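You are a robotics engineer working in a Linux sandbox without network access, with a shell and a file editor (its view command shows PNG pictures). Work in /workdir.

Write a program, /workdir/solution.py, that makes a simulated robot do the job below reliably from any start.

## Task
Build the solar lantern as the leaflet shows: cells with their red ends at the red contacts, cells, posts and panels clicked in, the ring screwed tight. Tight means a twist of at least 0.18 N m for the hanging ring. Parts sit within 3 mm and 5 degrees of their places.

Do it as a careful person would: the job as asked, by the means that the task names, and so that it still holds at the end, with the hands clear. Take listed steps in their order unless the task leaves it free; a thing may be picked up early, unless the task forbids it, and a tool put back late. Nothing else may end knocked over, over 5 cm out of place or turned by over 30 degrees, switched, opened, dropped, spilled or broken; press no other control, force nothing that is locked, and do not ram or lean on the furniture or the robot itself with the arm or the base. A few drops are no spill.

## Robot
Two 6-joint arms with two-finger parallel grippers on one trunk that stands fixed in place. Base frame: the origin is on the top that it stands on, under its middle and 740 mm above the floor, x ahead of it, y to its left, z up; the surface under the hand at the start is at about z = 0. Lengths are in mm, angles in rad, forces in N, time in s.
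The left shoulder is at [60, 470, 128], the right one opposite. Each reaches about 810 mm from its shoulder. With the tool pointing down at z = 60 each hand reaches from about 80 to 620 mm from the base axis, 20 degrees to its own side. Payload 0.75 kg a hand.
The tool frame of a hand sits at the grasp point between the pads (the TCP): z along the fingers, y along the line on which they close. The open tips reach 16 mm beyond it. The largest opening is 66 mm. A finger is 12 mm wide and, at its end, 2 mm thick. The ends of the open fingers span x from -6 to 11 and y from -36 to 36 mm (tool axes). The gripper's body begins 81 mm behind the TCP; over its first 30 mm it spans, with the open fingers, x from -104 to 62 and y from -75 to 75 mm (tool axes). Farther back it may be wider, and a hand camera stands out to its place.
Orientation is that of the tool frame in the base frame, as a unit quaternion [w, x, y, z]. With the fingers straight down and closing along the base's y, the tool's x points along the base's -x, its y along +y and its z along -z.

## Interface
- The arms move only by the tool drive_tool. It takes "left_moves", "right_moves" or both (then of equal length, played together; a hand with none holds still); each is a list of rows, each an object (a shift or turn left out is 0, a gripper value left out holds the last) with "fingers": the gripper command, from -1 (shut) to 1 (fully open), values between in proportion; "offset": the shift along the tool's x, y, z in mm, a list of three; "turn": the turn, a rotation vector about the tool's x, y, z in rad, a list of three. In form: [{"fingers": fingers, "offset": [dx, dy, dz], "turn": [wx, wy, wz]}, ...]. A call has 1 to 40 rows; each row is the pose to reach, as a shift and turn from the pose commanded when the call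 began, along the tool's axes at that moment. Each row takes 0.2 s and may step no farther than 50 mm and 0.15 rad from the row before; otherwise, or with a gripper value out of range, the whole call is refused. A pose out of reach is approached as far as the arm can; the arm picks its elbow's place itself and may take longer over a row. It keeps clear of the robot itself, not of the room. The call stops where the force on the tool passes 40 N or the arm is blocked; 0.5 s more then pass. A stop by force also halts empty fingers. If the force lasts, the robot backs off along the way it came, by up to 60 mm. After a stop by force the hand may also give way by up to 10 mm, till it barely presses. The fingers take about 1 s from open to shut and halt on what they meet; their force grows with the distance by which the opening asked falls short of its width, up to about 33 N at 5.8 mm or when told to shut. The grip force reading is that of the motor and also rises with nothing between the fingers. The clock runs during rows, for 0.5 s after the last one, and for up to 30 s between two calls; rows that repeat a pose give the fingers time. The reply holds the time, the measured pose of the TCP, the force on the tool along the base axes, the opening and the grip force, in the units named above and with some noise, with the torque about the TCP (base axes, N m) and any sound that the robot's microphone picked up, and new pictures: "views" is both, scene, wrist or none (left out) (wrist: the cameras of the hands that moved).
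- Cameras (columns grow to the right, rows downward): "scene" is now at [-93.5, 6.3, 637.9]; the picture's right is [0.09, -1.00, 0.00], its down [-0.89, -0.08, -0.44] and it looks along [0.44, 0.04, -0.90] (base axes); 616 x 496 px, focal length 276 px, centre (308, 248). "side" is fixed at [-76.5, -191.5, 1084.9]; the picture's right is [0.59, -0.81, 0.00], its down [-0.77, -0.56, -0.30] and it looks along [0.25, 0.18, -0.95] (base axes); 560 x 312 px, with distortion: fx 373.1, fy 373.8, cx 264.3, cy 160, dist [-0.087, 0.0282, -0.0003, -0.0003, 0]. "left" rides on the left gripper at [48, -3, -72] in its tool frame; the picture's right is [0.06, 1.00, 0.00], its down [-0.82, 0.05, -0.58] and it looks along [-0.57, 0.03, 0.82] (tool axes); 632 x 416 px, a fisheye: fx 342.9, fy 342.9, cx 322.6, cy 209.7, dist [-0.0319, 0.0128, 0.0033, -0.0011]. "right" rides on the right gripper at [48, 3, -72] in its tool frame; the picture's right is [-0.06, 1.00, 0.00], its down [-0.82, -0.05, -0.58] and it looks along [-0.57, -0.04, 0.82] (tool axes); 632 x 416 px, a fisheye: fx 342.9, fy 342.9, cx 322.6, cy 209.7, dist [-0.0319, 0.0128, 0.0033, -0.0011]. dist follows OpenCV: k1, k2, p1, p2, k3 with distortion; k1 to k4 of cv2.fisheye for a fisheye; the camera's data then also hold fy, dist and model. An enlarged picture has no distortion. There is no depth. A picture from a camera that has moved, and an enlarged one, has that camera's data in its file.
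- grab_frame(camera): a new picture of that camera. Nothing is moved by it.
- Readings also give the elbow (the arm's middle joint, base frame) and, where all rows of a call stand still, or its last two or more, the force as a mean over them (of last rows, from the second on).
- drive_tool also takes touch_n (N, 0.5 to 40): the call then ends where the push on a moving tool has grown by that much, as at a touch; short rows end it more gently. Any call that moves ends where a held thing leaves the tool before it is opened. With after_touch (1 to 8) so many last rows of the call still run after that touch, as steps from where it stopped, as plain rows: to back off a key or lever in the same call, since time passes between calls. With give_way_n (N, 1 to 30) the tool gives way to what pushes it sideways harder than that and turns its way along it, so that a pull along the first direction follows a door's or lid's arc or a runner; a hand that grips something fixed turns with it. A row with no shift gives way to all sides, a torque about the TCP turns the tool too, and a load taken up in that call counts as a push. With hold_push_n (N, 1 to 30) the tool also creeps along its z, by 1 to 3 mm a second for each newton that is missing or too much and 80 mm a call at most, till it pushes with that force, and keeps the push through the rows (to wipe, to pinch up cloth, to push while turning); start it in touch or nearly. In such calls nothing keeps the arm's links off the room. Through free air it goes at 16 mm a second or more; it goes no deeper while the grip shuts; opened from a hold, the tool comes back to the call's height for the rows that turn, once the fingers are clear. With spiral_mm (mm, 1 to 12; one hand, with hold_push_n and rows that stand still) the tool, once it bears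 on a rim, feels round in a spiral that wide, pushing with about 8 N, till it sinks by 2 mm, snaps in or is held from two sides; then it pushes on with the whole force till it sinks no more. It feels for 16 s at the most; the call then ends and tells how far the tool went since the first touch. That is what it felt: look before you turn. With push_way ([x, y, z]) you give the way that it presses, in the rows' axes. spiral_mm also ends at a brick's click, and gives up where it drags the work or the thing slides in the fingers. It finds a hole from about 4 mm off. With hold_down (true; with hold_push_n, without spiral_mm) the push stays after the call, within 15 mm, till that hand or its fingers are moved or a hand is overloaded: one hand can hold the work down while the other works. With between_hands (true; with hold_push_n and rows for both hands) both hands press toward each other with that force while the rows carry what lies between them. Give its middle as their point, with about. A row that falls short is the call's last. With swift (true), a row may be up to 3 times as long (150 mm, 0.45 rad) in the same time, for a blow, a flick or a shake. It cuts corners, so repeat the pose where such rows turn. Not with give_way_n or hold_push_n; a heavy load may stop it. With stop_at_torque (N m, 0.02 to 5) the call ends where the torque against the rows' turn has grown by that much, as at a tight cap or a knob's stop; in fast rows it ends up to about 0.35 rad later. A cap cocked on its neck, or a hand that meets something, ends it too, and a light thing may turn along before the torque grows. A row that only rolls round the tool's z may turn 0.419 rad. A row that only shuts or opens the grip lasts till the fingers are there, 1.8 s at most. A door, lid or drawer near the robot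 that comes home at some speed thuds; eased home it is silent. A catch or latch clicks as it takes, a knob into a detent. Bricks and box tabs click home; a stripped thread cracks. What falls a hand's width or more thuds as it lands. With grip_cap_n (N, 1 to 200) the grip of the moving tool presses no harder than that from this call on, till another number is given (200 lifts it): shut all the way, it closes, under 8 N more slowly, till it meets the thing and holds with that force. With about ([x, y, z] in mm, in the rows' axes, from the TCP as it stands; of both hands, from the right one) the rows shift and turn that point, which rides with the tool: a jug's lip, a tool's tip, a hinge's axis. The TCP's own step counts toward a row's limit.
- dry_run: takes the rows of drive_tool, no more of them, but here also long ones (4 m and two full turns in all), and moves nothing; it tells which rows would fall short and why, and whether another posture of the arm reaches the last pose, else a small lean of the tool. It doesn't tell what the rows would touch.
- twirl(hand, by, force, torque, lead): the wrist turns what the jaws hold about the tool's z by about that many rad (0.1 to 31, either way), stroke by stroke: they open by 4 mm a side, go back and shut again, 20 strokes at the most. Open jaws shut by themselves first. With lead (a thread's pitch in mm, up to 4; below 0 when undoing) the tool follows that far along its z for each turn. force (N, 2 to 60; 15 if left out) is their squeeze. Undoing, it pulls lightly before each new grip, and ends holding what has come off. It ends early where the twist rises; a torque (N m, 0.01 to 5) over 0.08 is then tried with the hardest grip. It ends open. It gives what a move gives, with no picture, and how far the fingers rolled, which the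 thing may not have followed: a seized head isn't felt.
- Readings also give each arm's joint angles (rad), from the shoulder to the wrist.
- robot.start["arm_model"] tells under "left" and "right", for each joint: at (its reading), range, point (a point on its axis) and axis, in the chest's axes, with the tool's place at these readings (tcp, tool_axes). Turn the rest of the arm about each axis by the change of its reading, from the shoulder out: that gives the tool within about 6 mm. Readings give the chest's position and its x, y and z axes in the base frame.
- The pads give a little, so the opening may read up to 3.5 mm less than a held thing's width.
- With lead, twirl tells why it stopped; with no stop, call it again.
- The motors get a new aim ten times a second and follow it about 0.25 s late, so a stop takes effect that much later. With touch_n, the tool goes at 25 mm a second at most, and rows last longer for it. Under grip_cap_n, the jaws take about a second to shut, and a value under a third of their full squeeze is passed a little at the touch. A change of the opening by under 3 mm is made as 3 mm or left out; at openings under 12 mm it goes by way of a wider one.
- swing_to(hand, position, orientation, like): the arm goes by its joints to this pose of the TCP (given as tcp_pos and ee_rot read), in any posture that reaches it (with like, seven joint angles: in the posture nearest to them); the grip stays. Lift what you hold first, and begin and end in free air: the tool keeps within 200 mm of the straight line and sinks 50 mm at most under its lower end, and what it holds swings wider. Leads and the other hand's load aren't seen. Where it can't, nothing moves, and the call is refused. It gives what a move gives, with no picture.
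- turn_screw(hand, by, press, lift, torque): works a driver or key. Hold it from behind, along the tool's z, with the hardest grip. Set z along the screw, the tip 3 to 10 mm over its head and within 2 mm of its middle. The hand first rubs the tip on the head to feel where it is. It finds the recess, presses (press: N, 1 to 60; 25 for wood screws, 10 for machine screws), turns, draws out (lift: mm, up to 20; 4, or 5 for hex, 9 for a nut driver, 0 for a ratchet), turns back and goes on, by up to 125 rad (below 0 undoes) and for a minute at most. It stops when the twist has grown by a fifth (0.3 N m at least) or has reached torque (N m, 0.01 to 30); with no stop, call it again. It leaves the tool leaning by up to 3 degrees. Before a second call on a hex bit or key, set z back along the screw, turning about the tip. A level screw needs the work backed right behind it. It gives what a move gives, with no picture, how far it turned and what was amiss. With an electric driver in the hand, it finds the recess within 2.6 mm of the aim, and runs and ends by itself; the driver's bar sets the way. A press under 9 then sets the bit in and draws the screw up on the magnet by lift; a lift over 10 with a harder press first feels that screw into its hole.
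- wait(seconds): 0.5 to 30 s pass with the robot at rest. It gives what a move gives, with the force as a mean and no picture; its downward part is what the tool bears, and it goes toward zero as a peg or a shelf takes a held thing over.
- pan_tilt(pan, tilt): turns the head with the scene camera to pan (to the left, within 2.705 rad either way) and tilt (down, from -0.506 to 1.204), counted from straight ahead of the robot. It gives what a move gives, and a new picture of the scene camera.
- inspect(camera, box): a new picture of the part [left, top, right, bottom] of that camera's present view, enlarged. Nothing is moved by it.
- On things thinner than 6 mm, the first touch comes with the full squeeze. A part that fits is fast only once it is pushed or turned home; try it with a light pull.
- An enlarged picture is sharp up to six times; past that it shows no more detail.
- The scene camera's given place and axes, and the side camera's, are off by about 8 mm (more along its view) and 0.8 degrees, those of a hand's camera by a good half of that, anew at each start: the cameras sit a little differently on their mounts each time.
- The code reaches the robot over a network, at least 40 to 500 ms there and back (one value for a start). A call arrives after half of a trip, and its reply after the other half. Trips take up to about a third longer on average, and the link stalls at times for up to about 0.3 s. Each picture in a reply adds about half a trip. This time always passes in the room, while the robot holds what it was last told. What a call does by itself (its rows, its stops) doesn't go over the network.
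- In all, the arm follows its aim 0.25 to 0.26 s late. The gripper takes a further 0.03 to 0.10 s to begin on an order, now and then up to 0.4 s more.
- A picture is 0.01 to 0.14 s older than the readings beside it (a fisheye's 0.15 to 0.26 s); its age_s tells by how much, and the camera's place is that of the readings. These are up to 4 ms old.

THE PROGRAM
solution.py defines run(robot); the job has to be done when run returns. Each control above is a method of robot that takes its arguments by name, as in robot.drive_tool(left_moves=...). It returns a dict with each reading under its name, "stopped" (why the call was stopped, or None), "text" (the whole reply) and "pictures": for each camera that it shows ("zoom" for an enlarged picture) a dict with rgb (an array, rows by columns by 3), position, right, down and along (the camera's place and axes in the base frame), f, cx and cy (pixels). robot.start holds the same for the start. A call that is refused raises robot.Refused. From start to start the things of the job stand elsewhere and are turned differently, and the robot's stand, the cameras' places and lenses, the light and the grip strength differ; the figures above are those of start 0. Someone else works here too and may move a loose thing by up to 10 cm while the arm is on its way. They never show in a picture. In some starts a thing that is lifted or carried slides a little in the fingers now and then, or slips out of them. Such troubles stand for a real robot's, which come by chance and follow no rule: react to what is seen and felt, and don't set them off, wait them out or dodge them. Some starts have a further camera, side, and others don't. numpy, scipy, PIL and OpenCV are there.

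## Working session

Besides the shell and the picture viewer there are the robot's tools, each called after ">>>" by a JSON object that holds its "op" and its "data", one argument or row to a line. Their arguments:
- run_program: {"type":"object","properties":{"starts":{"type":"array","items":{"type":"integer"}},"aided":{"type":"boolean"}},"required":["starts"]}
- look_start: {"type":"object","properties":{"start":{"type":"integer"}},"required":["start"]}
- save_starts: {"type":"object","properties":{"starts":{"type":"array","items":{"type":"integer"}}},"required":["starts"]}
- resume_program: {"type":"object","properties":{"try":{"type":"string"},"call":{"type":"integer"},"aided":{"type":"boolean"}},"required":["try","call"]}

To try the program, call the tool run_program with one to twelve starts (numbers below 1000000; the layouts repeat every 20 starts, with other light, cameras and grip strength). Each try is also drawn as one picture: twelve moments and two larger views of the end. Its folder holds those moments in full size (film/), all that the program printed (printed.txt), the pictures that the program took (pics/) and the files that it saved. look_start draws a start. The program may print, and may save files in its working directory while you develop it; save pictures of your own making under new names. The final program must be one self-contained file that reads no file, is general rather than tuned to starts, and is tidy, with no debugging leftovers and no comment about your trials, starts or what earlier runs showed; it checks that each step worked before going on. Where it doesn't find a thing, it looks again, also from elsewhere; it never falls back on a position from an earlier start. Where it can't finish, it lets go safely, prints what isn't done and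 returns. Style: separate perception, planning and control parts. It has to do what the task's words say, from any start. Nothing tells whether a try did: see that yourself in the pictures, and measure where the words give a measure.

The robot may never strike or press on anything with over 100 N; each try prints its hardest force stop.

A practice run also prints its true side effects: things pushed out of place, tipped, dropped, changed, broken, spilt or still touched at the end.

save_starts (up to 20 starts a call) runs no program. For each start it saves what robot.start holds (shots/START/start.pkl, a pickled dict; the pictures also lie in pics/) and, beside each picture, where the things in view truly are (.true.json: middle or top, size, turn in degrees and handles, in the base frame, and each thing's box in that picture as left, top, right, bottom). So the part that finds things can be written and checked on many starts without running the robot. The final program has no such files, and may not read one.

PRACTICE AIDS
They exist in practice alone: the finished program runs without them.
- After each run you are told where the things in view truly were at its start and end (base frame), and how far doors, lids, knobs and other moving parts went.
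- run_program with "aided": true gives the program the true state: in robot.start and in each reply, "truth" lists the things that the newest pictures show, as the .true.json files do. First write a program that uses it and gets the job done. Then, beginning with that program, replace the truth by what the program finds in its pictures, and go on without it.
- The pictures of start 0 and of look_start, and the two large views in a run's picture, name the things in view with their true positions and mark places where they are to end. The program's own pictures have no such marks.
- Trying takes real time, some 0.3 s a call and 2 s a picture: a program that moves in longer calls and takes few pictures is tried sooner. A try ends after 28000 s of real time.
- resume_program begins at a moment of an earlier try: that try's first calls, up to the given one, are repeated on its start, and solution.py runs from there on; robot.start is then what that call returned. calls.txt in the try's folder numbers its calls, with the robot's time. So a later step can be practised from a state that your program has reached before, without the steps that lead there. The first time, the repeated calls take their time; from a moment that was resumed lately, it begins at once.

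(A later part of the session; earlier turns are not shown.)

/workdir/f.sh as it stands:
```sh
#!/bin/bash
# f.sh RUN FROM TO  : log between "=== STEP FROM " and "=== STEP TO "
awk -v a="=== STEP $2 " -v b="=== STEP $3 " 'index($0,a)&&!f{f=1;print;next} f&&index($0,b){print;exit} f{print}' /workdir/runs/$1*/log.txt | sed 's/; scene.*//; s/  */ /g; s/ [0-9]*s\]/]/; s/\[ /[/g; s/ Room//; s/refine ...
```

>>> {"op": "run_program", "data": {
  "starts": [61,62,63,64,65,66,67,68,69,70,71,72],
  "aided": true
}}

```text
start 61: the program ran to its end; ended at 1627 s after 1076 calls; force stops 0; side effects: none; picture: runs/043_start61/film.png
truly, at the start (base frame, mm): lantern base middle [227.0, -4.0, 80.0], turned -77.0 degrees; lantern deck middle [105.0, -210.0, 22.0], turned -90.0 degrees; led column middle [255.0, -330.0, 36.0], turned -90.0 degrees; mirror cone middle [195.0, -330.0, 15.0], turned -90.0 degrees; wide frosted pane middle [201.0, 335.0, 50.0], turned -88.0 degrees; narrow frosted pane middle [205.0, 225.0, 50.0], turned -88.0 degrees; wide frosted pane middle [261.0, 337.0, 50.0], turned -88.0 degrees; narrow frosted pane middle [265.0, 227.0, 50.0], turned -88.0 degrees; lantern roof middle [230.0, -210.0, 20.0], turned -90.0 degrees; red seal middle [130.0, -330.0, 12.0], turned -90.0 degrees; lantern cell middle [39.0, 328.0, 20.0], turned -88.0 degrees; lantern cell middle [44.0, 218.0, 20.0], turned -88.0 degrees; corner post middle [118.0, 351.0, 55.0], turned -88.0 degrees; corner post middle [120.0, 301.0, 55.0], turned -88.0 degrees; corner post middle [122.0, 251.0, 55.0], turned -88.0 degrees; corner post middle [124.0, 202.0, 55.0], turned -88.0 degrees
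truly, at the end (base frame, mm): lantern base middle [198.0, 26.0, 80.0], turned -81.0 degrees; lantern deck middle [199.0, 27.0, 38.0], turned 99.0 degrees; led column middle [198.0, 26.0, 80.0], turned 144.0 degrees; mirror cone middle [199.0, 27.0, 115.0], turned 158.0 degrees; wide frosted pane middle [234.0, 32.0, 81.0], turned -81.0 degrees; narrow frosted pane middle [207.0, -19.0, 81.0], turned 9.0 degrees; wide frosted pane middle [164.0, 21.0, 81.0], turned -81.0 degrees; narrow frosted pane middle [192.0, 72.0, 81.0], turned 9.0 degrees; lantern roof middle [199.0, 27.0, 130.0], turned -80.0 degrees; red seal middle [199.0, 27.0, 146.0], turned 130.0 degrees; lantern cell middle [178.0, 23.0, 15.0], turned -82.0 degrees; lantern cell middle [220.0, 30.0, 16.0], turned -82.0 degrees; corner post middle [156.0, 66.0, 78.0], turned -81.0 degrees; corner post middle [227.0, 78.0, 78.0], turned -80.0 degrees; corner post middle [171.0, -24.0, 78.0], turned -81.0 degrees; corner post middle [242.0, -13.0, 77.0], turned -170.0 degrees
Step 16: the ring doesn't go home.
done 18 unheard 0

start 62: the program ran to its end; ended at 1569 s after 1111 calls; force stops 0; side effects: none; picture: runs/043_start62/film.png
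truly, at the start (base frame, mm): lantern base middle [216.0, 5.0, 80.0], turned -110.0 degrees; lantern deck middle [105.0, -210.0, 22.0], turned -90.0 degrees; led column middle [255.0, -330.0, 36.0], turned -90.0 degrees; mirror cone middle [195.0, -330.0, 15.0], turned -90.0 degrees; wide frosted pane middle [194.0, 336.0, 50.0], turned -90.0 degrees; narrow frosted pane middle [195.0, 226.0, 50.0], turned -90.0 degrees; wide frosted pane middle [254.0, 337.0, 50.0], turned -90.0 degrees; narrow frosted pane middle [255.0, 227.0, 50.0], turned -90.0 degrees; lantern roof middle [230.0, -210.0, 20.0], turned -90.0 degrees; red seal middle [130.0, -330.0, 12.0], turned -90.0 degrees; lantern cell middle [33.0, 335.0, 20.0], turned -90.0 degrees; lantern cell middle [34.0, 225.0, 20.0], turned -90.0 degrees; corner post middle [113.0, 356.0, 55.0], turned -90.0 degrees; corner post middle [113.0, 306.0, 55.0], turned -90.0 degrees; corner post middle [114.0, 256.0, 55.0], turned -90.0 degrees; corner post middle [114.0, 206.0, 55.0], turned -90.0 degrees
truly, at the end (base frame, mm): lantern base middle [223.0, 29.0, 80.0], turned -120.0 degrees; lantern deck middle [224.0, 29.0, 38.0], turned -120.0 degrees; led column middle [224.0, 29.0, 80.0], turned 60.0 degrees; mirror cone middle [224.0, 29.0, 115.0], turned 65.0 degrees; wide frosted pane middle [255.0, 11.0, 81.0], turned -120.0 degrees; narrow frosted pane middle [200.0, -10.0, 81.0], turned -30.0 degrees; wide frosted pane middle [193.0, 48.0, 81.0], turned -120.0 degrees; narrow frosted pane middle [247.0, 69.0, 81.0], turned -30.0 degrees; lantern roof middle [224.0, 29.0, 130.0], turned -120.0 degrees; red seal middle [224.0, 29.0, 146.0], turned 66.0 degrees; lantern cell middle [206.0, 39.0, 16.0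], turned -120.0 degrees; lantern cell middle [242.0, 18.0, 16.0], turned -121.0 degrees; corner post middle [216.0, 87.0, 77.0], turned -120.0 degrees; corner post middle [278.0, 51.0, 78.0], turned -120.0 degrees; corner post middle [169.0, 7.0, 78.0], turned -121.0 degrees; corner post middle [232.0, -29.0, 77.0], turned -120.0 degrees
Step 15: the seal doesn't enter.
done 18 unheard 0

start 63: the program ran to its end; ended at 1691 s after 1057 calls; force stops 0; side effects: none; picture: runs/043_start63/film.png
truly, at the start (base frame, mm): lantern base middle [207.0, 27.0, 80.0], turned -92.0 degrees; lantern deck middle [105.0, -210.0, 22.0], turned -90.0 degrees; led column middle [255.0, -330.0, 36.0], turned -90.0 degrees; mirror cone middle [195.0, -330.0, 15.0], turned -90.0 degrees; wide frosted pane middle [208.0, 331.0, 50.0], turned -91.0 degrees; narrow frosted pane middle [207.0, 221.0, 50.0], turned -91.0 degrees; wide frosted pane middle [268.0, 330.0, 50.0], turned -91.0 degrees; narrow frosted pane middle [267.0, 220.0, 50.0], turned -91.0 degrees; lantern roof middle [230.0, -210.0, 20.0], turned -90.0 degrees; red seal middle [130.0, -330.0, 12.0], turned -90.0 degrees; lantern cell middle [47.0, 333.0, 20.0], turned -91.0 degrees; lantern cell middle [45.0, 223.0, 20.0], turned -91.0 degrees; corner post middle [127.0, 352.0, 55.0], turned -91.0 degrees; corner post middle [126.0, 302.0, 55.0], turned -91.0 degrees; corner post middle [126.0, 252.0, 55.0], turned -91.0 degrees; corner post middle [125.0, 202.0, 55.0], turned -91.0 degrees
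truly, at the end (base frame, mm): lantern base middle [212.0, 21.0, 80.0], turned -97.0 degrees; lantern deck middle [213.0, 21.0, 38.0], turned -97.0 degrees; led column middle [213.0, 22.0, 80.0], turned 83.0 degrees; mirror cone middle [213.0, 22.0, 115.0], turned 86.0 degrees; wide frosted pane middle [178.0, 26.0, 81.0], turned -97.0 degrees; narrow frosted pane middle [219.0, 67.0, 81.0], turned -7.0 degrees; wide frosted pane middle [249.0, 17.0, 81.0], turned -97.0 degrees; narrow frosted pane middle [207.0, -24.0, 81.0], turned -7.0 degrees; lantern roof middle [214.0, 22.0, 130.0], turned -97.0 degrees; red seal middle [214.0, 21.0, 146.0], turned 87.0 degrees; lantern cell middle [193.0, 24.0, 16.0], turned -97.0 degrees; lantern cell middle [235.0, 19.0, 15.0], turned -97.0 degrees; corner post middle [183.0, 72.0, 77.0], turned -98.0 degrees; corner post middle [255.0, 63.0, 78.0], turned -97.0 degrees; corner post middle [172.0, -20.0, 78.0], turned -98.0 degrees; corner post middle [243.0, -29.0, 78.0], turned -7.0 degrees
Step 10: the wide pane sticks.
done 18 unheard 0

start 64: the program ran to its end; ended at 1653 s after 1115 calls; force stops 0; side effects: none; picture: runs/043_start64/film.png
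truly, at the start (base frame, mm): lantern base middle [201.0, -4.0, 80.0], turned -90.0 degrees; lantern deck middle [105.0, -210.0, 22.0], turned -90.0 degrees; led column middle [255.0, -330.0, 36.0], turned -90.0 degrees; mirror cone middle [195.0, -330.0, 15.0], turned -90.0 degrees; wide frosted pane middle [211.0, 337.0, 50.0], turned -88.0 degrees; narrow frosted pane middle [214.0, 227.0, 50.0], turned -88.0 degrees; wide frosted pane middle [271.0, 339.0, 50.0], turned -88.0 degrees; narrow frosted pane middle [274.0, 229.0, 50.0], turned -88.0 degrees; lantern roof middle [230.0, -210.0, 20.0], turned -90.0 degrees; red seal middle [130.0, -330.0, 12.0], turned -90.0 degrees; lantern cell middle [49.0, 332.0, 20.0], turned -88.0 degrees; lantern cell middle [53.0, 222.0, 20.0], turned -88.0 degrees; corner post middle [129.0, 355.0, 55.0], turned -88.0 degrees; corner post middle [130.0, 305.0, 55.0], turned -88.0 degrees; corner post middle [132.0, 255.0, 55.0], turned -88.0 degrees; corner post middle [133.0, 205.0, 55.0], turned -88.0 degrees
truly, at the end (base frame, mm): lantern base middle [200.0, 29.0, 80.0], turned -93.0 degrees; lantern deck middle [201.0, 29.0, 38.0], turned -94.0 degrees; led column middle [202.0, 29.0, 80.0], turned 131.0 degrees; mirror cone middle [201.0, 29.0, 115.0], turned 59.0 degrees; wide frosted pane middle [237.0, 27.0, 81.0], turned -94.0 degrees; narrow frosted pane middle [198.0, -16.0, 81.0], turned -3.0 degrees; wide frosted pane middle [165.0, 31.0, 81.0], turned -93.0 degrees; narrow frosted pane middle [204.0, 75.0, 81.0], turned -3.0 degrees; lantern roof middle [201.0, 29.0, 130.0], turned -93.0 degrees; red seal middle [201.0, 29.0, 146.0], turned 120.0 degrees; lantern cell middle [181.0, 30.0, 15.0],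 turned -94.0 degrees; lantern cell middle [223.0, 28.0, 16.0], turned -93.0 degrees; corner post middle [168.0, 77.0, 78.0], turned -94.0 degrees; corner post middle [240.0, 73.0, 78.0], turned -94.0 degrees; corner post middle [163.0, -14.0, 77.0], turned -94.0 degrees; corner post middle [234.0, -19.0, 78.0], turned -94.0 degrees
Step 11: the wide pane sticks.
done 18 unheard 0

start 65: the program ran to its end; ended at 1438 s after 990 calls; force stops 0; side effects: none; picture: runs/043_start65/film.png
truly, at the start (base frame, mm): lantern base middle [196.0, 21.0, 80.0], turned -101.0 degrees; lantern deck middle [105.0, -210.0, 22.0], turned -90.0 degrees; led column middle [255.0, -330.0, 36.0], turned -90.0 degrees; mirror cone middle [195.0, -330.0, 15.0], turned -90.0 degrees; wide frosted pane middle [220.0, 337.0, 50.0], turned -91.0 degrees; narrow frosted pane middle [218.0, 227.0, 50.0], turned -91.0 degrees; wide frosted pane middle [280.0, 336.0, 50.0], turned -91.0 degrees; narrow frosted pane middle [278.0, 226.0, 50.0], turned -91.0 degrees; lantern roof middle [230.0, -210.0, 20.0], turned -90.0 degrees; red seal middle [130.0, -330.0, 12.0], turned -90.0 degrees; lantern cell middle [58.0, 341.0, 20.0], turned -91.0 degrees; lantern cell middle [56.0, 231.0, 20.0], turned -91.0 degrees; corner post middle [139.0, 359.0, 55.0], turned -91.0 degrees; corner post middle [138.0, 309.0, 55.0], turned -91.0 degrees; corner post middle [137.0, 259.0, 55.0], turned -91.0 degrees; corner post middle [136.0, 209.0, 55.0], turned -91.0 degrees
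truly, at the end (base frame, mm): lantern base middle [196.0, 22.0, 80.0], turned -101.0 degrees; lantern deck middle [197.0, 23.0, 38.0], turned -101.0 degrees; led column middle [197.0, 23.0, 80.0], turned 79.0 degrees; mirror cone middle [197.0, 22.0, 115.0], turned 82.0 degrees; wide frosted pane middle [162.0, 29.0, 81.0], turned -101.0 degrees; narrow frosted pane middle [206.0, 68.0, 81.0], turned -11.0 degrees; wide frosted pane middle [232.0, 15.0, 81.0], turned -101.0 degrees; narrow frosted pane middle [188.0, -22.0, 81.0], turned -11.0 degrees; lantern roof middle [197.0, 22.0, 130.0], turned -101.0 degrees; red seal middle [197.0, 22.0, 146.0], turned 152.0 degrees; lantern cell middle [177.0, 26.0, 15.0], turned -101.0 degrees; lantern cell middle [218.0, 18.0, 15.0], turned -101.0 degrees; corner post middle [171.0, 75.0, 78.0], turned -101.0 degrees; corner post middle [241.0, 61.0, 78.0], turned -101.0 degrees; corner post middle [153.0, -16.0, 78.0], turned -101.0 degrees; corner post middle [224.0, -29.0, 77.0], turned -11.0 degrees
done 18 unheard 0

start 66: the program ran to its end; ended at 1732 s after 1166 calls; force stops 0; side effects: none; picture: runs/043_start66/film.png
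truly, at the start (base frame, mm): lantern base middle [217.0, 59.0, 80.0], turned -81.0 degrees; lantern deck middle [105.0, -210.0, 22.0], turned -90.0 degrees; led column middle [255.0, -330.0, 36.0], turned -90.0 degrees; mirror cone middle [195.0, -330.0, 15.0], turned -90.0 degrees; wide frosted pane middle [204.0, 338.0, 50.0], turned -90.0 degrees; narrow frosted pane middle [203.0, 228.0, 50.0], turned -90.0 degrees; wide frosted pane middle [264.0, 338.0, 50.0], turned -90.0 degrees; narrow frosted pane middle [263.0, 228.0, 50.0], turned -90.0 degrees; lantern roof middle [230.0, -210.0, 20.0], turned -90.0 degrees; red seal middle [130.0, -330.0, 12.0], turned -90.0 degrees; lantern cell middle [42.0, 338.0, 20.0], turned -90.0 degrees; lantern cell middle [42.0, 228.0, 20.0], turned -90.0 degrees; corner post middle [122.0, 358.0, 55.0], turned -90.0 degrees; corner post middle [122.0, 308.0, 55.0], turned -90.0 degrees; corner post middle [122.0, 258.0, 55.0], turned -90.0 degrees; corner post middle [122.0, 208.0, 55.0], turned -90.0 degrees
truly, at the end (base frame, mm): lantern base middle [203.0, 34.0, 80.0], turned -79.0 degrees; lantern deck middle [204.0, 34.0, 38.0], turned 101.0 degrees; led column middle [204.0, 34.0, 80.0], turned 101.0 degrees; mirror cone middle [204.0, 34.0, 115.0], turned 136.0 degrees; wide frosted pane middle [239.0, 42.0, 81.0], turned -79.0 degrees; narrow frosted pane middle [195.0, 80.0, 81.0], turned 11.0 degrees; wide frosted pane middle [169.0, 28.0, 81.0], turned -79.0 degrees; narrow frosted pane middle [213.0, -10.0, 81.0], turned 11.0 degrees; lantern roof middle [204.0, 35.0, 130.0], turned -79.0 degrees; red seal middle [204.0, 35.0, 146.0], turned 73.0 degrees; lantern cell middle [184.0, 30.0, 15.0],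 turned -79.0 degrees; lantern cell middle [225.0, 38.0, 16.0], turned -79.0 degrees; corner post middle [160.0, 72.0, 78.0], turned -79.0 degrees; corner post middle [230.0, 87.0, 78.0], turned -79.0 degrees; corner post middle [178.0, -18.0, 78.0], turned -79.0 degrees; corner post middle [248.0, -4.0, 77.0], turned -78.0 degrees
Step 18: the solar panel doesn't click.
Step 18: the grip missed the solar panel.
Step 18: the grip missed the solar panel.
done 18 unheard 0

start 67: the program ran to its end; ended at 1840 s after 1246 calls; force stops 0; side effects: none; picture: runs/043_start67/film.png
truly, at the start (base frame, mm): lantern base middle [212.0, -13.0, 80.0], turned -73.0 degrees; lantern deck middle [105.0, -210.0, 22.0], turned -90.0 degrees; led column middle [255.0, -330.0, 36.0], turned -90.0 degrees; mirror cone middle [195.0, -330.0, 15.0], turned -90.0 degrees; wide frosted pane middle [206.0, 340.0, 50.0], turned -88.0 degrees; narrow frosted pane middle [211.0, 230.0, 50.0], turned -88.0 degrees; wide frosted pane middle [266.0, 343.0, 50.0], turned -88.0 degrees; narrow frosted pane middle [270.0, 233.0, 50.0], turned -88.0 degrees; lantern roof middle [230.0, -210.0, 20.0], turned -90.0 degrees; red seal middle [130.0, -330.0, 12.0], turned -90.0 degrees; lantern cell middle [45.0, 333.0, 20.0], turned -88.0 degrees; lantern cell middle [49.0, 223.0, 20.0], turned -88.0 degrees; corner post middle [124.0, 357.0, 55.0], turned -88.0 degrees; corner post middle [126.0, 307.0, 55.0], turned -88.0 degrees; corner post middle [128.0, 257.0, 55.0], turned -88.0 degrees; corner post middle [130.0, 207.0, 55.0], turned -88.0 degrees
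truly, at the end (base frame, mm): lantern base middle [218.0, 26.0, 80.0], turned -72.0 degrees; lantern deck middle [219.0, 27.0, 38.0], turned 108.0 degrees; led column middle [219.0, 27.0, 80.0], turned 63.0 degrees; mirror cone middle [219.0, 27.0, 115.0], turned 167.0 degrees; wide frosted pane middle [254.0, 38.0, 81.0], turned -72.0 degrees; narrow frosted pane middle [233.0, -17.0, 81.0], turned 17.0 degrees; wide frosted pane middle [185.0, 16.0, 81.0], turned -72.0 degrees; narrow frosted pane middle [205.0, 71.0, 81.0], turned 17.0 degrees; lantern roof middle [219.0, 27.0, 130.0], turned -72.0 degrees; red seal middle [218.0, 27.0, 146.0], turned 141.0 degrees; lantern cell middle [199.0, 20.0, 15.0], turned -73.0 degrees; lantern cell middle [239.0, 33.0, 16.0], turned -72.0 degrees; corner post middle [171.0, 60.0, 78.0], turned -73.0 degrees; corner post middle [240.0, 82.0, 77.0], turned -72.0 degrees; corner post middle [199.0, -27.0, 78.0], turned -72.0 degrees; corner post middle [268.0, -6.0, 78.0], turned -71.0 degrees
Step 1: the left arm's sightings don't agree.
Step 1: the left arm's sightings don't agree.
Step 2: the cell slipped out of the fingers.
Step 11: the wide pane doesn't enter.
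Step 17: the arm was stopped in row 3 (right hand): the held thing left the tool; the commanded pose is now the measured one.
done 18 unheard 0

start 68: the program ran to its end; ended at 1694 s after 1111 calls; force stops 0; side effects: none; picture: runs/043_start68/film.png
truly, at the start (base frame, mm): lantern base middle [219.0, 30.0, 80.0], turned -106.0 degrees; lantern deck middle [105.0, -210.0, 22.0], turned -90.0 degrees; led column middle [255.0, -330.0, 36.0], turned -90.0 degrees; mirror cone middle [195.0, -330.0, 15.0], turned -90.0 degrees; wide frosted pane middle [225.0, 343.0, 50.0], turned -89.0 degrees; narrow frosted pane middle [227.0, 233.0, 50.0], turned -89.0 degrees; wide frosted pane middle [285.0, 344.0, 50.0], turned -89.0 degrees; narrow frosted pane middle [287.0, 234.0, 50.0], turned -89.0 degrees; lantern roof middle [230.0, -210.0, 20.0], turned -90.0 degrees; red seal middle [130.0, -330.0, 12.0], turned -90.0 degrees; lantern cell middle [63.0, 339.0, 20.0], turned -89.0 degrees; lantern cell middle [66.0, 229.0, 20.0], turned -89.0 degrees; corner post middle [143.0, 361.0, 55.0], turned -89.0 degrees; corner post middle [144.0, 311.0, 55.0], turned -89.0 degrees; corner post middle [145.0, 261.0, 55.0], turned -89.0 degrees; corner post middle [146.0, 211.0, 55.0], turned -89.0 degrees
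truly, at the end (base frame, mm): lantern base middle [205.0, 25.0, 80.0], turned -110.0 degrees; lantern deck middle [206.0, 25.0, 38.0], turned -110.0 degrees; led column middle [206.0, 25.0, 80.0], turned 70.0 degrees; mirror cone middle [206.0, 25.0, 115.0], turned 75.0 degrees; wide frosted pane middle [240.0, 13.0, 81.0], turned -110.0 degrees; narrow frosted pane middle [190.0, -17.0, 81.0], turned -20.0 degrees; wide frosted pane middle [172.0, 38.0, 81.0], turned -110.0 degrees; narrow frosted pane middle [221.0, 69.0, 81.0], turned -20.0 degrees; lantern roof middle [206.0, 25.0, 130.0], turned -110.0 degrees; red seal middle [206.0, 25.0, 146.0], turned 72.0 degrees; lantern cell middle [186.0, 32.0, 15.0], turned -110.0 degrees; lantern cell middle [226.0, 17.0, 15.0], turned -111.0 degrees; corner post middle [188.0, 81.0, 78.0], turned -110.0 degrees; corner post middle [255.0, 56.0, 77.0], turned -20.0 degrees; corner post middle [156.0, -6.0, 77.0], turned -110.0 degrees; corner post middle [224.0, -30.0, 77.0], turned -20.0 degrees
Step 1: the left arm's sightings don't agree.
done 18 unheard 0

start 69: the program ran to its end; ended at 1559 s after 1025 calls; force stops 0; side effects: none; picture: runs/043_start69/film.png
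truly, at the start (base frame, mm): lantern base middle [212.0, -13.0, 80.0], turned -76.0 degrees; lantern deck middle [105.0, -210.0, 22.0], turned -90.0 degrees; led column middle [255.0, -330.0, 36.0], turned -90.0 degrees; mirror cone middle [195.0, -330.0, 15.0], turned -90.0 degrees; wide frosted pane middle [211.0, 338.0, 50.0], turned -86.0 degrees; narrow frosted pane middle [219.0, 228.0, 50.0], turned -86.0 degrees; wide frosted pane middle [271.0, 342.0, 50.0], turned -86.0 degrees; narrow frosted pane middle [279.0, 233.0, 50.0], turned -86.0 degrees; lantern roof middle [230.0, -210.0, 20.0], turned -90.0 degrees; red seal middle [130.0, -330.0, 12.0], turned -90.0 degrees; lantern cell middle [50.0, 327.0, 20.0], turned -86.0 degrees; lantern cell middle [58.0, 217.0, 20.0], turned -86.0 degrees; corner post middle [129.0, 352.0, 55.0], turned -86.0 degrees; corner post middle [132.0, 302.0, 55.0], turned -86.0 degrees; corner post middle [136.0, 252.0, 55.0], turned -86.0 degrees; corner post middle [139.0, 203.0, 55.0], turned -86.0 degrees
truly, at the end (base frame, mm): lantern base middle [199.0, 28.0, 80.0], turned -87.0 degrees; lantern deck middle [200.0, 29.0, 38.0], turned 93.0 degrees; led column middle [200.0, 28.0, 80.0], turned 94.0 degrees; mirror cone middle [200.0, 29.0, 115.0], turned 67.0 degrees; wide frosted pane middle [235.0, 31.0, 81.0], turned -86.0 degrees; narrow frosted pane middle [202.0, -18.0, 81.0], turned 3.0 degrees; wide frosted pane middle [164.0, 26.0, 81.0], turned -86.0 degrees; narrow frosted pane middle [197.0, 74.0, 81.0], turned 3.0 degrees; lantern roof middle [199.0, 28.0, 130.0], turned -87.0 degrees; red seal middle [200.0, 28.0, 146.0], turned 124.0 degrees; lantern cell middle [179.0, 27.0, 16.0], turned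 -87.0 degrees; lantern cell middle [221.0, 29.0, 16.0], turned -87.0 degrees; corner post middle [161.0, 73.0, 77.0], turned -87.0 degrees; corner post middle [233.0, 77.0, 78.0], turned -87.0 degrees; corner post middle [167.0, -19.0, 78.0], turned -87.0 degrees; corner post middle [238.0, -15.0, 78.0], turned -87.0 degrees
done 18 unheard 0

start 70: the program ran to its end; ended at 1905 s after 865 calls; force stops 0; side effects: none; picture: runs/043_start70/film.png
truly, at the start (base frame, mm): lantern base middle [219.0, 53.0, 80.0], turned -53.0 degrees; lantern deck middle [105.0, -210.0, 22.0], turned -90.0 degrees; led column middle [255.0, -330.0, 36.0], turned -90.0 degrees; mirror cone middle [195.0, -330.0, 15.0], turned -90.0 degrees; wide frosted pane middle [224.0, 339.0, 50.0], turned -90.0 degrees; narrow frosted pane middle [224.0, 229.0, 50.0], turned -90.0 degrees; wide frosted pane middle [284.0, 339.0, 50.0], turned -90.0 degrees; narrow frosted pane middle [284.0, 229.0, 50.0], turned -90.0 degrees; lantern roof middle [230.0, -210.0, 20.0], turned -90.0 degrees; red seal middle [130.0, -330.0, 12.0], turned -90.0 degrees; lantern cell middle [62.0, 338.0, 20.0], turned -90.0 degrees; lantern cell middle [63.0, 228.0, 20.0], turned -90.0 degrees; corner post middle [142.0, 358.0, 55.0], turned -90.0 degrees; corner post middle [142.0, 308.0, 55.0], turned -90.0 degrees; corner post middle [143.0, 258.0, 55.0], turned -90.0 degrees; corner post middle [143.0, 208.0, 55.0], turned -90.0 degrees
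truly, at the end (base frame, mm): lantern base middle [210.0, 24.0, 80.0], turned -53.0 degrees; lantern deck middle [211.0, 25.0, 38.0], turned 127.0 degrees; led column middle [211.0, 25.0, 80.0], turned 173.0 degrees; mirror cone middle [211.0, 25.0, 115.0], turned 131.0 degrees; wide frosted pane middle [239.0, 47.0, 82.0], turned -53.0 degrees; narrow frosted pane middle [224.0, 229.0, 50.0], turned -90.0 degrees; wide frosted pane middle [299.0, 59.0, 2.0], turned -142.0 degrees; narrow frosted pane middle [280.0, 229.0, 49.0], turned -90.0 degrees; lantern roof middle [230.0, -210.0, 20.0], turned -90.0 degrees; red seal middle [130.0, -330.0, 12.0], turned -90.0 degrees; lantern cell middle [194.0, 12.0, 15.0], turned -53.0 degrees; lantern cell middle [228.0, 37.0, 16.0], turned -53.0 degrees; corner post middle [154.0, 40.0, 78.0], turned -53.0 degrees; corner post middle [212.0, 83.0, 78.0], turned -53.0 degrees; corner post middle [210.0, -34.0, 78.0], turned -143.0 degrees; corner post middle [267.0, 10.0, 78.0], turned -53.0 degrees
Step 11: the wide pane slipped out of the fingers.
Step 11: there is no way to take the wide pane to its seat.
Step 11: there is no way to take the wide pane to its seat.
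Step 11: there is no way to take the wide pane to its seat.
Step 11: no wide pane is to be found.
Step 11: there is no way to take the wide pane to its seat.
Step 11: no wide pane is to be found.
Step 11: there is no way to take the wide pane to its seat.
Step 11: there is no way to take the wide pane to its seat.
Step 11: the wide pane is not where it was seen.
done 10 unheard 0

start 71: the program ran to its end; ended at 1604 s after 1049 calls; force stops 0; side effects: none; picture: runs/043_start71/film.png
truly, at the start (base frame, mm): lantern base middle [214.0, -15.0, 80.0], turned -100.0 degrees; lantern deck middle [105.0, -210.0, 22.0], turned -90.0 degrees; led column middle [255.0, -330.0, 36.0], turned -90.0 degrees; mirror cone middle [195.0, -330.0, 15.0], turned -90.0 degrees; wide frosted pane middle [223.0, 336.0, 50.0], turned -86.0 degrees; narrow frosted pane middle [230.0, 226.0, 50.0], turned -86.0 degrees; wide frosted pane middle [282.0, 339.0, 50.0], turned -86.0 degrees; narrow frosted pane middle [289.0, 230.0, 50.0], turned -86.0 degrees; lantern roof middle [230.0, -210.0, 20.0], turned -90.0 degrees; red seal middle [130.0, -330.0, 12.0], turned -90.0 degrees; lantern cell middle [62.0, 325.0, 20.0], turned -86.0 degrees; lantern cell middle [69.0, 216.0, 20.0], turned -86.0 degrees; corner post middle [140.0, 350.0, 55.0], turned -86.0 degrees; corner post middle [143.0, 300.0, 55.0], turned -86.0 degrees; corner post middle [146.0, 251.0, 55.0], turned -86.0 degrees; corner post middle [150.0, 201.0, 55.0], turned -86.0 degrees
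truly, at the end (base frame, mm): lantern base middle [202.0, 29.0, 80.0], turned -106.0 degrees; lantern deck middle [202.0, 28.0, 38.0], turned -106.0 degrees; led column middle [202.0, 28.0, 80.0], turned 74.0 degrees; mirror cone middle [203.0, 28.0, 115.0], turned 80.0 degrees; wide frosted pane middle [237.0, 19.0, 81.0], turned -106.0 degrees; narrow frosted pane middle [189.0, -15.0, 81.0], turned -16.0 degrees; wide frosted pane middle [168.0, 38.0, 81.0], turned -106.0 degrees; narrow frosted pane middle [214.0, 73.0, 81.0], turned -16.0 degrees; lantern roof middle [202.0, 28.0, 130.0], turned -106.0 degrees; red seal middle [203.0, 28.0, 146.0], turned 137.0 degrees; lantern cell middle [183.0, 34.0, 15.0], turned -106.0 degrees; lantern cell middle [223.0, 23.0, 16.0], turned -106.0 degrees; corner post middle [180.0, 82.0, 78.0], turned -106.0 degrees; corner post middle [249.0, 63.0, 77.0], turned -105.0 degrees; corner post middle [155.0, -6.0, 77.0], turned -105.0 degrees; corner post middle [224.0, -26.0, 78.0], turned -106.0 degrees
Step 13: the narrow pane is not where it was seen.
Step 16: a pose is out of reach.
done 18 unheard 0

start 72: the program ran to its end; ended at 1622 s after 1021 calls; force stops 0; side effects: none; picture: runs/043_start72/film.png
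truly, at the start (base frame, mm): lantern base middle [235.0, 43.0, 80.0], turned -105.0 degrees; lantern deck middle [105.0, -210.0, 22.0], turned -90.0 degrees; led column middle [255.0, -330.0, 36.0], turned -90.0 degrees; mirror cone middle [195.0, -330.0, 15.0], turned -90.0 degrees; wide frosted pane middle [198.0, 338.0, 50.0], turned -89.0 degrees; narrow frosted pane middle [199.0, 228.0, 50.0], turned -89.0 degrees; wide frosted pane middle [258.0, 339.0, 50.0], turned -89.0 degrees; narrow frosted pane middle [259.0, 229.0, 50.0], turned -89.0 degrees; lantern roof middle [230.0, -210.0, 20.0], turned -90.0 degrees; red seal middle [130.0, -330.0, 12.0], turned -90.0 degrees; lantern cell middle [36.0, 336.0, 20.0], turned -89.0 degrees; lantern cell middle [38.0, 226.0, 20.0], turned -89.0 degrees; corner post middle [116.0, 357.0, 55.0], turned -89.0 degrees; corner post middle [117.0, 307.0, 55.0], turned -89.0 degrees; corner post middle [118.0, 257.0, 55.0], turned -89.0 degrees; corner post middle [118.0, 207.0, 55.0], turned -89.0 degrees
truly, at the end (base frame, mm): lantern base middle [199.0, 32.0, 80.0], turned -107.0 degrees; lantern deck middle [200.0, 32.0, 38.0], turned -108.0 degrees; led column middle [200.0, 32.0, 80.0], turned 162.0 degrees; mirror cone middle [200.0, 32.0, 115.0], turned 162.0 degrees; wide frosted pane middle [234.0, 20.0, 81.0], turned -108.0 degrees; narrow frosted pane middle [185.0, -12.0, 81.0], turned -18.0 degrees; wide frosted pane middle [165.0, 43.0, 81.0], turned -108.0 degrees; narrow frosted pane middle [214.0, 75.0, 81.0], turned -18.0 degrees; lantern roof middle [200.0, 32.0, 130.0], turned -108.0 degrees; red seal middle [200.0, 32.0, 146.0], turned 133.0 degrees; lantern cell middle [180.0, 38.0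, 16.0], turned -107.0 degrees; lantern cell middle [220.0, 25.0, 16.0], turned -108.0 degrees; corner post middle [180.0, 87.0, 78.0], turned -108.0 degrees; corner post middle [248.0, 65.0, 78.0], turned -107.0 degrees; corner post middle [152.0, -1.0, 78.0], turned -108.0 degrees; corner post middle [220.0, -23.0, 78.0], turned -108.0 degrees
done 18 unheard 0
```

```bash
cd /workdir; for s in 61 62 63 64 65 66 67 68 69 71 72; do echo -n "$s "; grep "TRUE base" runs/043_start$s/log.txt | tail -1 | grep -o "\(hanging ring\|solar panel\)[^;]*" | tr '\n' ';' ; grep "< roll" runs/043_start$s/log.txt | tail -3 | awk '{printf "%s ",$6}'; grep "clicks" runs/043_start$s/log.txt | tail -1; done; W=210 ./f.sh 043_start70 10 10r2 confirm
```

```text
61 0.10 0.27 0.41 [1072 1618s] clicks 8
62 0.18 0.36 0.51 [1107 1560s] clicks 8
63 0.27 0.36 0.50 [1053 1682s] clicks 8
64 0.27 0.26 0.43 [1111 1644s] clicks 8
65 0.22 0.30 0.42 [986 1428s] clicks 8
66 0.18 0.30 0.43 [1162 1723s] clicks 8
67 0.17 0.34 0.43 [1242 1830s] clicks 8
68 0.29 0.37 0.63 [1107 1684s] clicks 8
69 0.28 0.37 0.48 [1023 1552s] clicks 8
71 0.35 0.38 0.44 [1045 1594s] clicks 8
72 0.18 0.35 0.49 [1017 1612s] clicks 8
[526] === STEP 10 call 526 real 869 setbacks 0
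[526] > install wide pane (0.0,-36.0,39.0 y0.0 l0.0)
[526] > fetch wide pane (0.0,-36.0,39.0 y0.0 l0.0)
[526] > take wide pane Grasp
[526] > grasp wide pane Grasp
[527] < travel (281.4,347.7,137.5 y89.6 l171.7) miss [-0.06 0.03 -0.42][0.19 0.2 -0.02] F[4.7 -3.3 0.9] w27.8
[528] > locate left wide pane
[531] track wide pane [179, 180] 0.98/247 0.93/110 => -2.4 3.4 0.3 |0.1 -0.3 0.6
[531] < locate 4.18 
[533] < slide (277.5,341.3,113.1 y90.2 l172.0) miss [-0.45 -0.12 -0.5 ][0.24 0.36 0.05] F[1.1 0.3 4.2] w14.8
[534] < slide (277.1,338.5,93.3 y90.2 l172.0) miss [-0.07 -0.16 0.67][0.04 0.09 -0.11] F[0.6 0.3 3.6] w14.8
[536] < slide (277.1,338.3,118.2 y89.9 l171.9) miss [0.66 -0.1 -0.77][0.28 0.26 -0.18] F[-0.5 -0.7 -4.9] w1.8
[536] < fetch left 
[536] > insert left (0.0,-36.0,39.0 y0.0 l0.0)
[537] CALL drive_tool stopped in row 18 (left hand): the held thing left the tool; the commanded pose is now the measured one ['heard: thud, thud', 'stopped in row 18 (left hand): the held thing left the tool; 
[537] ! travel the wide pane slipped out of the fingers
[537] ! insert the wide pane slipped out of the fingers
[537] ! install the wide pane slipped out of the fingers
[537] === STEP 10r1 call 537
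[537] > recover
[537] > withdraw left
[539] < travel (340.0,422.9,240.0 y170.5 l180.0) miss [-1.44 0.16 0.01][0.14 -0. 0.37] F[4.2 -0.2 2.1] w0.0
[539] > withdraw right
[539] > find_lantern
[540] track deck [181] 0.85/643 | 0.85/642 | 0.85/642 => -0.8 -0.2 0.0 |-0.1 -0.1 -0.2
[540] > survey
[544] found 0 of 1 [182, 183, 184, 185] 
[545] === STEP 10 call 545 real 913 setbacks 1
[545] > install wide pane (0.0,-36.0,39.0 y0.0 l0.0)
[545] > fetch wide pane (0.0,-36.0,39.0 y0.0 l0.0)
[545] > search wide pane
[549] found 0 of 1 [186] 
[553] found 0 of 1 [187] 
[557] found 1 of 1 [188] wide pane(258.2,1.5,8.0 y-53.0 l0.5)
[557] ! fetch there is no way to take the wide pane to its seat
[557] ! install there is no way to take the wide pane to its seat
[557] === STEP 10r2 call 557
```

```bash
cd /workdir && sed -n 1,75p runs/043_start67/log.txt | sed 's/  */ /g' | cut -c1-200; grep "cal " runs/043_start68/log.txt | cut -c1-300
```

```text
[2 5s] < travel Room (340.0,423.0,240.0 y170.5 l180.0) miss [ 1.1 -0.7 0.9][ 0.08 -0.12 0.45] F[ 7. -1.7 2.4] w65.9
[4 8s] < travel Room (340.0,-423.0,240.0 y-170.5 l180.0) miss [1.8 0. 0.6][-0.01 -0.04 -0.09] F[6.6 1.1 3.2] w65.9
[9 9s] found 3 of 3 [1, 2, 3] deck(105.4,-216.0,10.2 y-89.5 l0.2); roof(233.1,-215.8,7.8 y-89.8 l0.7); base(212.7,-17.8,2.6 y-72.9 l0.6)
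[10 9s] refine [4] deck 0.98/443 ; deck 0.0 0.0 0.0 |0.1 0.0 0.0
[11 9s] refine [5] roof 0.86/305 ; roof -1.1 -2.8 3.6 |0.8 0.6 0.3
[12 9s] refine [6] base 0.84/1190 ; base -1.0 -1.7 3.3 |-0.6 0.5 0.1
[13 9s] found 1 of 1 [7] leaflet(385.4,-38.6,13.7 y13.4 l0.3)
[15 27s] acquire [8] finger 1.00/58, finger 1.00/60 ; left.cam -0.4 -0.0 3.2 |-0.1 0.0 0.0
[19 34s] acquire [9] base 0.62/378 ; left.tool 44.0 -9.0 30.3 |-5.9 -10.9 -2.6
[21 35s] refine [10] base 0.50/765 ; base 3.9 0.0 -4.1 |-0.5 -2.0 -0.2
[21 35s] refine [11] base 0.50/765 ; base 0.2 -0.0 -0.4 |0.1 -0.2 0.0
[24 40s] acquire [12] base 0.77/497 ; left.tool -36.4 28.9 1.6 |6.5 2.2 1.9
[26 42s] refine [13] base 0.80/1498 ; base 0.2 -0.0 0.3 |-0.0 0.0 0.1
[26 42s] refine [14] base 0.80/1502 ; base 0.0 -0.0 0.0 |-0.0 -0.0 -0.0
[30 52s] acquire [15] base 0.69/414 ; left.tool 56.1 -5.2 36.3 |-7.3 -0.8 3.0
[32 53s] refine [16] base 0.81/1311 ; base 0.2 0.6 -0.4 |1.7 -1.4 0.2
[32 53s] refine [17] base 0.81/1311 ; base -0.0 0.0 0.0 |0.0 0.0 -0.0
[35 62s] acquire [18] base 0.41/293 ; left.tool 8.6 4.7 38.4 |-2.7 -8.8 -1.7
[37 63s] refine [19] base 0.46/618 ; base -1.0 0.5 -0.2 |1.3 -2.9 -0.2
[37 63s] refine [20] base 0.47/635 ; base 0.3 0.1 -0.1 |0.2 -0.4 0.1
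[38 69s] < travel Room (340.0,423.0,240.0 y170.5 l180.0) miss [ 0.45 0.42 -0.22][ 0.18 0.17 -0.16] F[ 3.6 -2.3 0.8] w65.9
[38 69s] cal [0.57 0.39 0.57 0.46]
[38 69s] === STEP 0r1 call 38
[38 69s] > recover
[38 69s] > withdraw left
[38 69s] > withdraw right
[43 71s] found 3 of 3 [21, 22, 23] deck(106.2,-216.9,9.7 y-89.5 l0.1); roof(233.4,-216.6,7.8 y-89.5 l0.4); base(213.3,-18.8,2.3 y-72.9 l0.5)
[44 71s] refine [24] deck 0.98/473 ; deck 0.1 0.2 -0.3 |0.2 0.0 0.0
[45 71s] refine [25] roof 0.87/325 ; roof -1.0 -2.1 3.0 |0.5 0.4 0.0
[46 71s] refine [26] base 0.83/1188 ; base -1.0 -1.4 3.1 |-0.6 0.5 0.1
[47 71s] found 1 of 1 [27] leaflet(387.2,-38.8,12.7 y13.4 l0.4)
[49 88s] acquire [28] finger 1.00/58, finger 1.00/60 ; left.cam -0.4 -0.0 3.2 |-0.1 0.0 0.0
[53 94s] acquire [29] base 0.62/372 ; left.tool 43.7 -8.5 32.8 |-5.8 -11.3 -3.0
[55 96s] refine [30] base 0.50/751 ; base 4.8 0.0 -6.1 |-0.4 -2.5 0.2
[55 96s] refine [31] base 0.50/752 ; base 0.1 -0.0 -0.2 |0.1 -0.2 0.0
[58 101s] acquire [32] base 0.53/325 ; left.tool -20.1 3.1 -0.3 |1.6 -2.7 4.2
[60 102s] refine [33] base 0.42/752 ; base 2.8 -0.7 -3.8 |-0.3 -4.0 1.4
[64 111s] acquire [34] base 0.76/459 ; left.tool 62.9 -11.2 41.8 |-10.4 -1.4 2.1
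[66 113s] refine [35] base 0.79/1282 ; base -0.1 -0.2 -0.5 |-0.1 -0.1 -0.1
[66 113s] refine [36] base 0.79/1285 ; base -0.0 0.0 0.0 |-0.0 0.0 0.0
[69 121s] acquire [37] base 0.39/277 ; left.tool 9.4 4.1 41.7 |-2.8 -9.3 -1.9
[71 122s] refine [38] base 0.46/616 ; base 0.2 0.5 -1.1 |1.3 -3.2 -0.0
[71 122s] refine [39] base 0.47/633 ; base 0.6 0.1 -0.4 |0.2 -0.5 0.1
[72 129s] < travel Room (340.0,423.0,240.0 y170.5 l180.0) miss [ 0.21 1.38 -0.72][ 0.23 -0.25 -0.2 ] F[ 5.8 -1.9 3. ] w65.9
[72 129s] cal [0.73 0.45 0.59 0.4 ]
[72 129s] === STEP 0r2 call 72
[72 129s] > recover
[72 129s] > withdraw left
[72 129s] > withdraw right
[77 130s] found 3 of 3 [40, 41, 42] deck(104.4,-215.3,10.8 y-89.5 l0.1); roof(231.5,-214.8,9.3 y-89.6 l0.5); base(211.1,-17.2,4.3 y-72.9 l0.4)
[78 130s] refine [43] deck 0.99/430 ; deck 0.0 0.1 -0.1 |0.2 0.0 0.0
[79 130s] refine [44] roof 0.86/304 ; roof -0.8 -2.2 2.8 |0.7 0.5 0.1
[80 130s] refine [45] base 0.84/1112 ; base -0.6 -0.9 1.8 |-0.0 0.2 0.0
[81 130s] found 1 of 1 [46] leaflet(383.1,-37.5,13.0 y13.5 l0.5)
[83 148s] acquire [47] finger 1.00/58, finger 1.00/60 ; left.cam -0.4 -0.0 3.2 |-0.1 0.0 0.0
[87 154s] acquire [48] base 0.59/355 ; left.tool 44.3 -11.1 29.0 |-5.8 -10.3 -2.4
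[89 156s] refine [49] base 0.49/765 ; base 3.4 -0.1 -3.6 |-0.7 -1.5 -0.3
[89 156s] refine [50] base 0.49/735 ; base 0.0 -0.0 -0.1 |-0.0 -0.0 -0.0
[93 161s] acquire [51] base 0.84/585 ; left.tool -0.7 -2.7 10.4 |-0.4 5.1 0.5
[95 162s] refine [52] base 0.84/1097 ; base 0.1 0.3 0.5 |0.1 0.2 -0.0
[95 162s] refine [53] base 0.84/1094 ; base -0.0 0.0 0.0 |0.0 0.0 0.0
[98 167s] acquire [54] base 0.81/571 ; left.tool 2.3 1.0 -1.3 |-0.0 -0.3 0.3
[100 168s] refine [55] base 0.88/1270 ; base 0.3 0.1 0.4 |-0.2 -0.1 0.1
[100 168s] refine [56] base 0.88/1273 ; base -0.0 -0.0 -0.0 |-0.0 0.0 0.0
[103 173s] acquire [57] base 0.77/412 ; left.tool -0.4 0.1 1.8 |0.1 -0.1 0.0
[105 175s] refine [58] base 0.88/1277 ; base 0.3 -0.4 -0.4 |-0.2 -0.4 -0.0
[105 175s] refine [59] base 0.88/1277 ; base -0.0 -0.0 0.0 |-0.0 -0.0 -0.0
[109 187s] refine [60] base 0.78/1316 ; base -1.4 0.8 -1.2 |-0.3 -0.3 0.0
[109 187s] refine [61] base 0.77/1311 ; base -0.0 -0.0 -0.0 |0.0 0.0 -0.0
[112 192s] refine [62] base 0.80/1224 ; base -0.3 0.7 -0.1 |-0.8 -0.2 -0.0
[112 192s] refine [63] base 0.80/1221 ; base -0.0 -0.0 0.0 |-0.0 -0.0 0.0
[115 197s] refine [64] base 0.86/1152 ; base 0.5 0.1 0.9 |-0.7 0.3 0.1
[115 197s] refine [65] base 0.86/1152 ; base -0.0 -0.0 0.0 |-0.0 0.0 0.0
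[118 202s] refine [66] base 0.81/1022 ; base 0.8 -0.3 0.8 |-0.4 0.3 0.1
[118 202s] refine [67] base 0.82/1026 ; base -0.0 -0.0 0.0 |-0.0 0.0 -0.0
[58 98s] cal [0.41 0.26 0.16 5.84 1.89 1.46]
[146 252s] cal [0.48 0.33 0.21 0.81 0.95 1.03 0.95 0.76 0.24 0.46 0.58 0.51 0.7  0.54 0.78 0.58 0.44 0.42 0.45 0.75 0.19]
```

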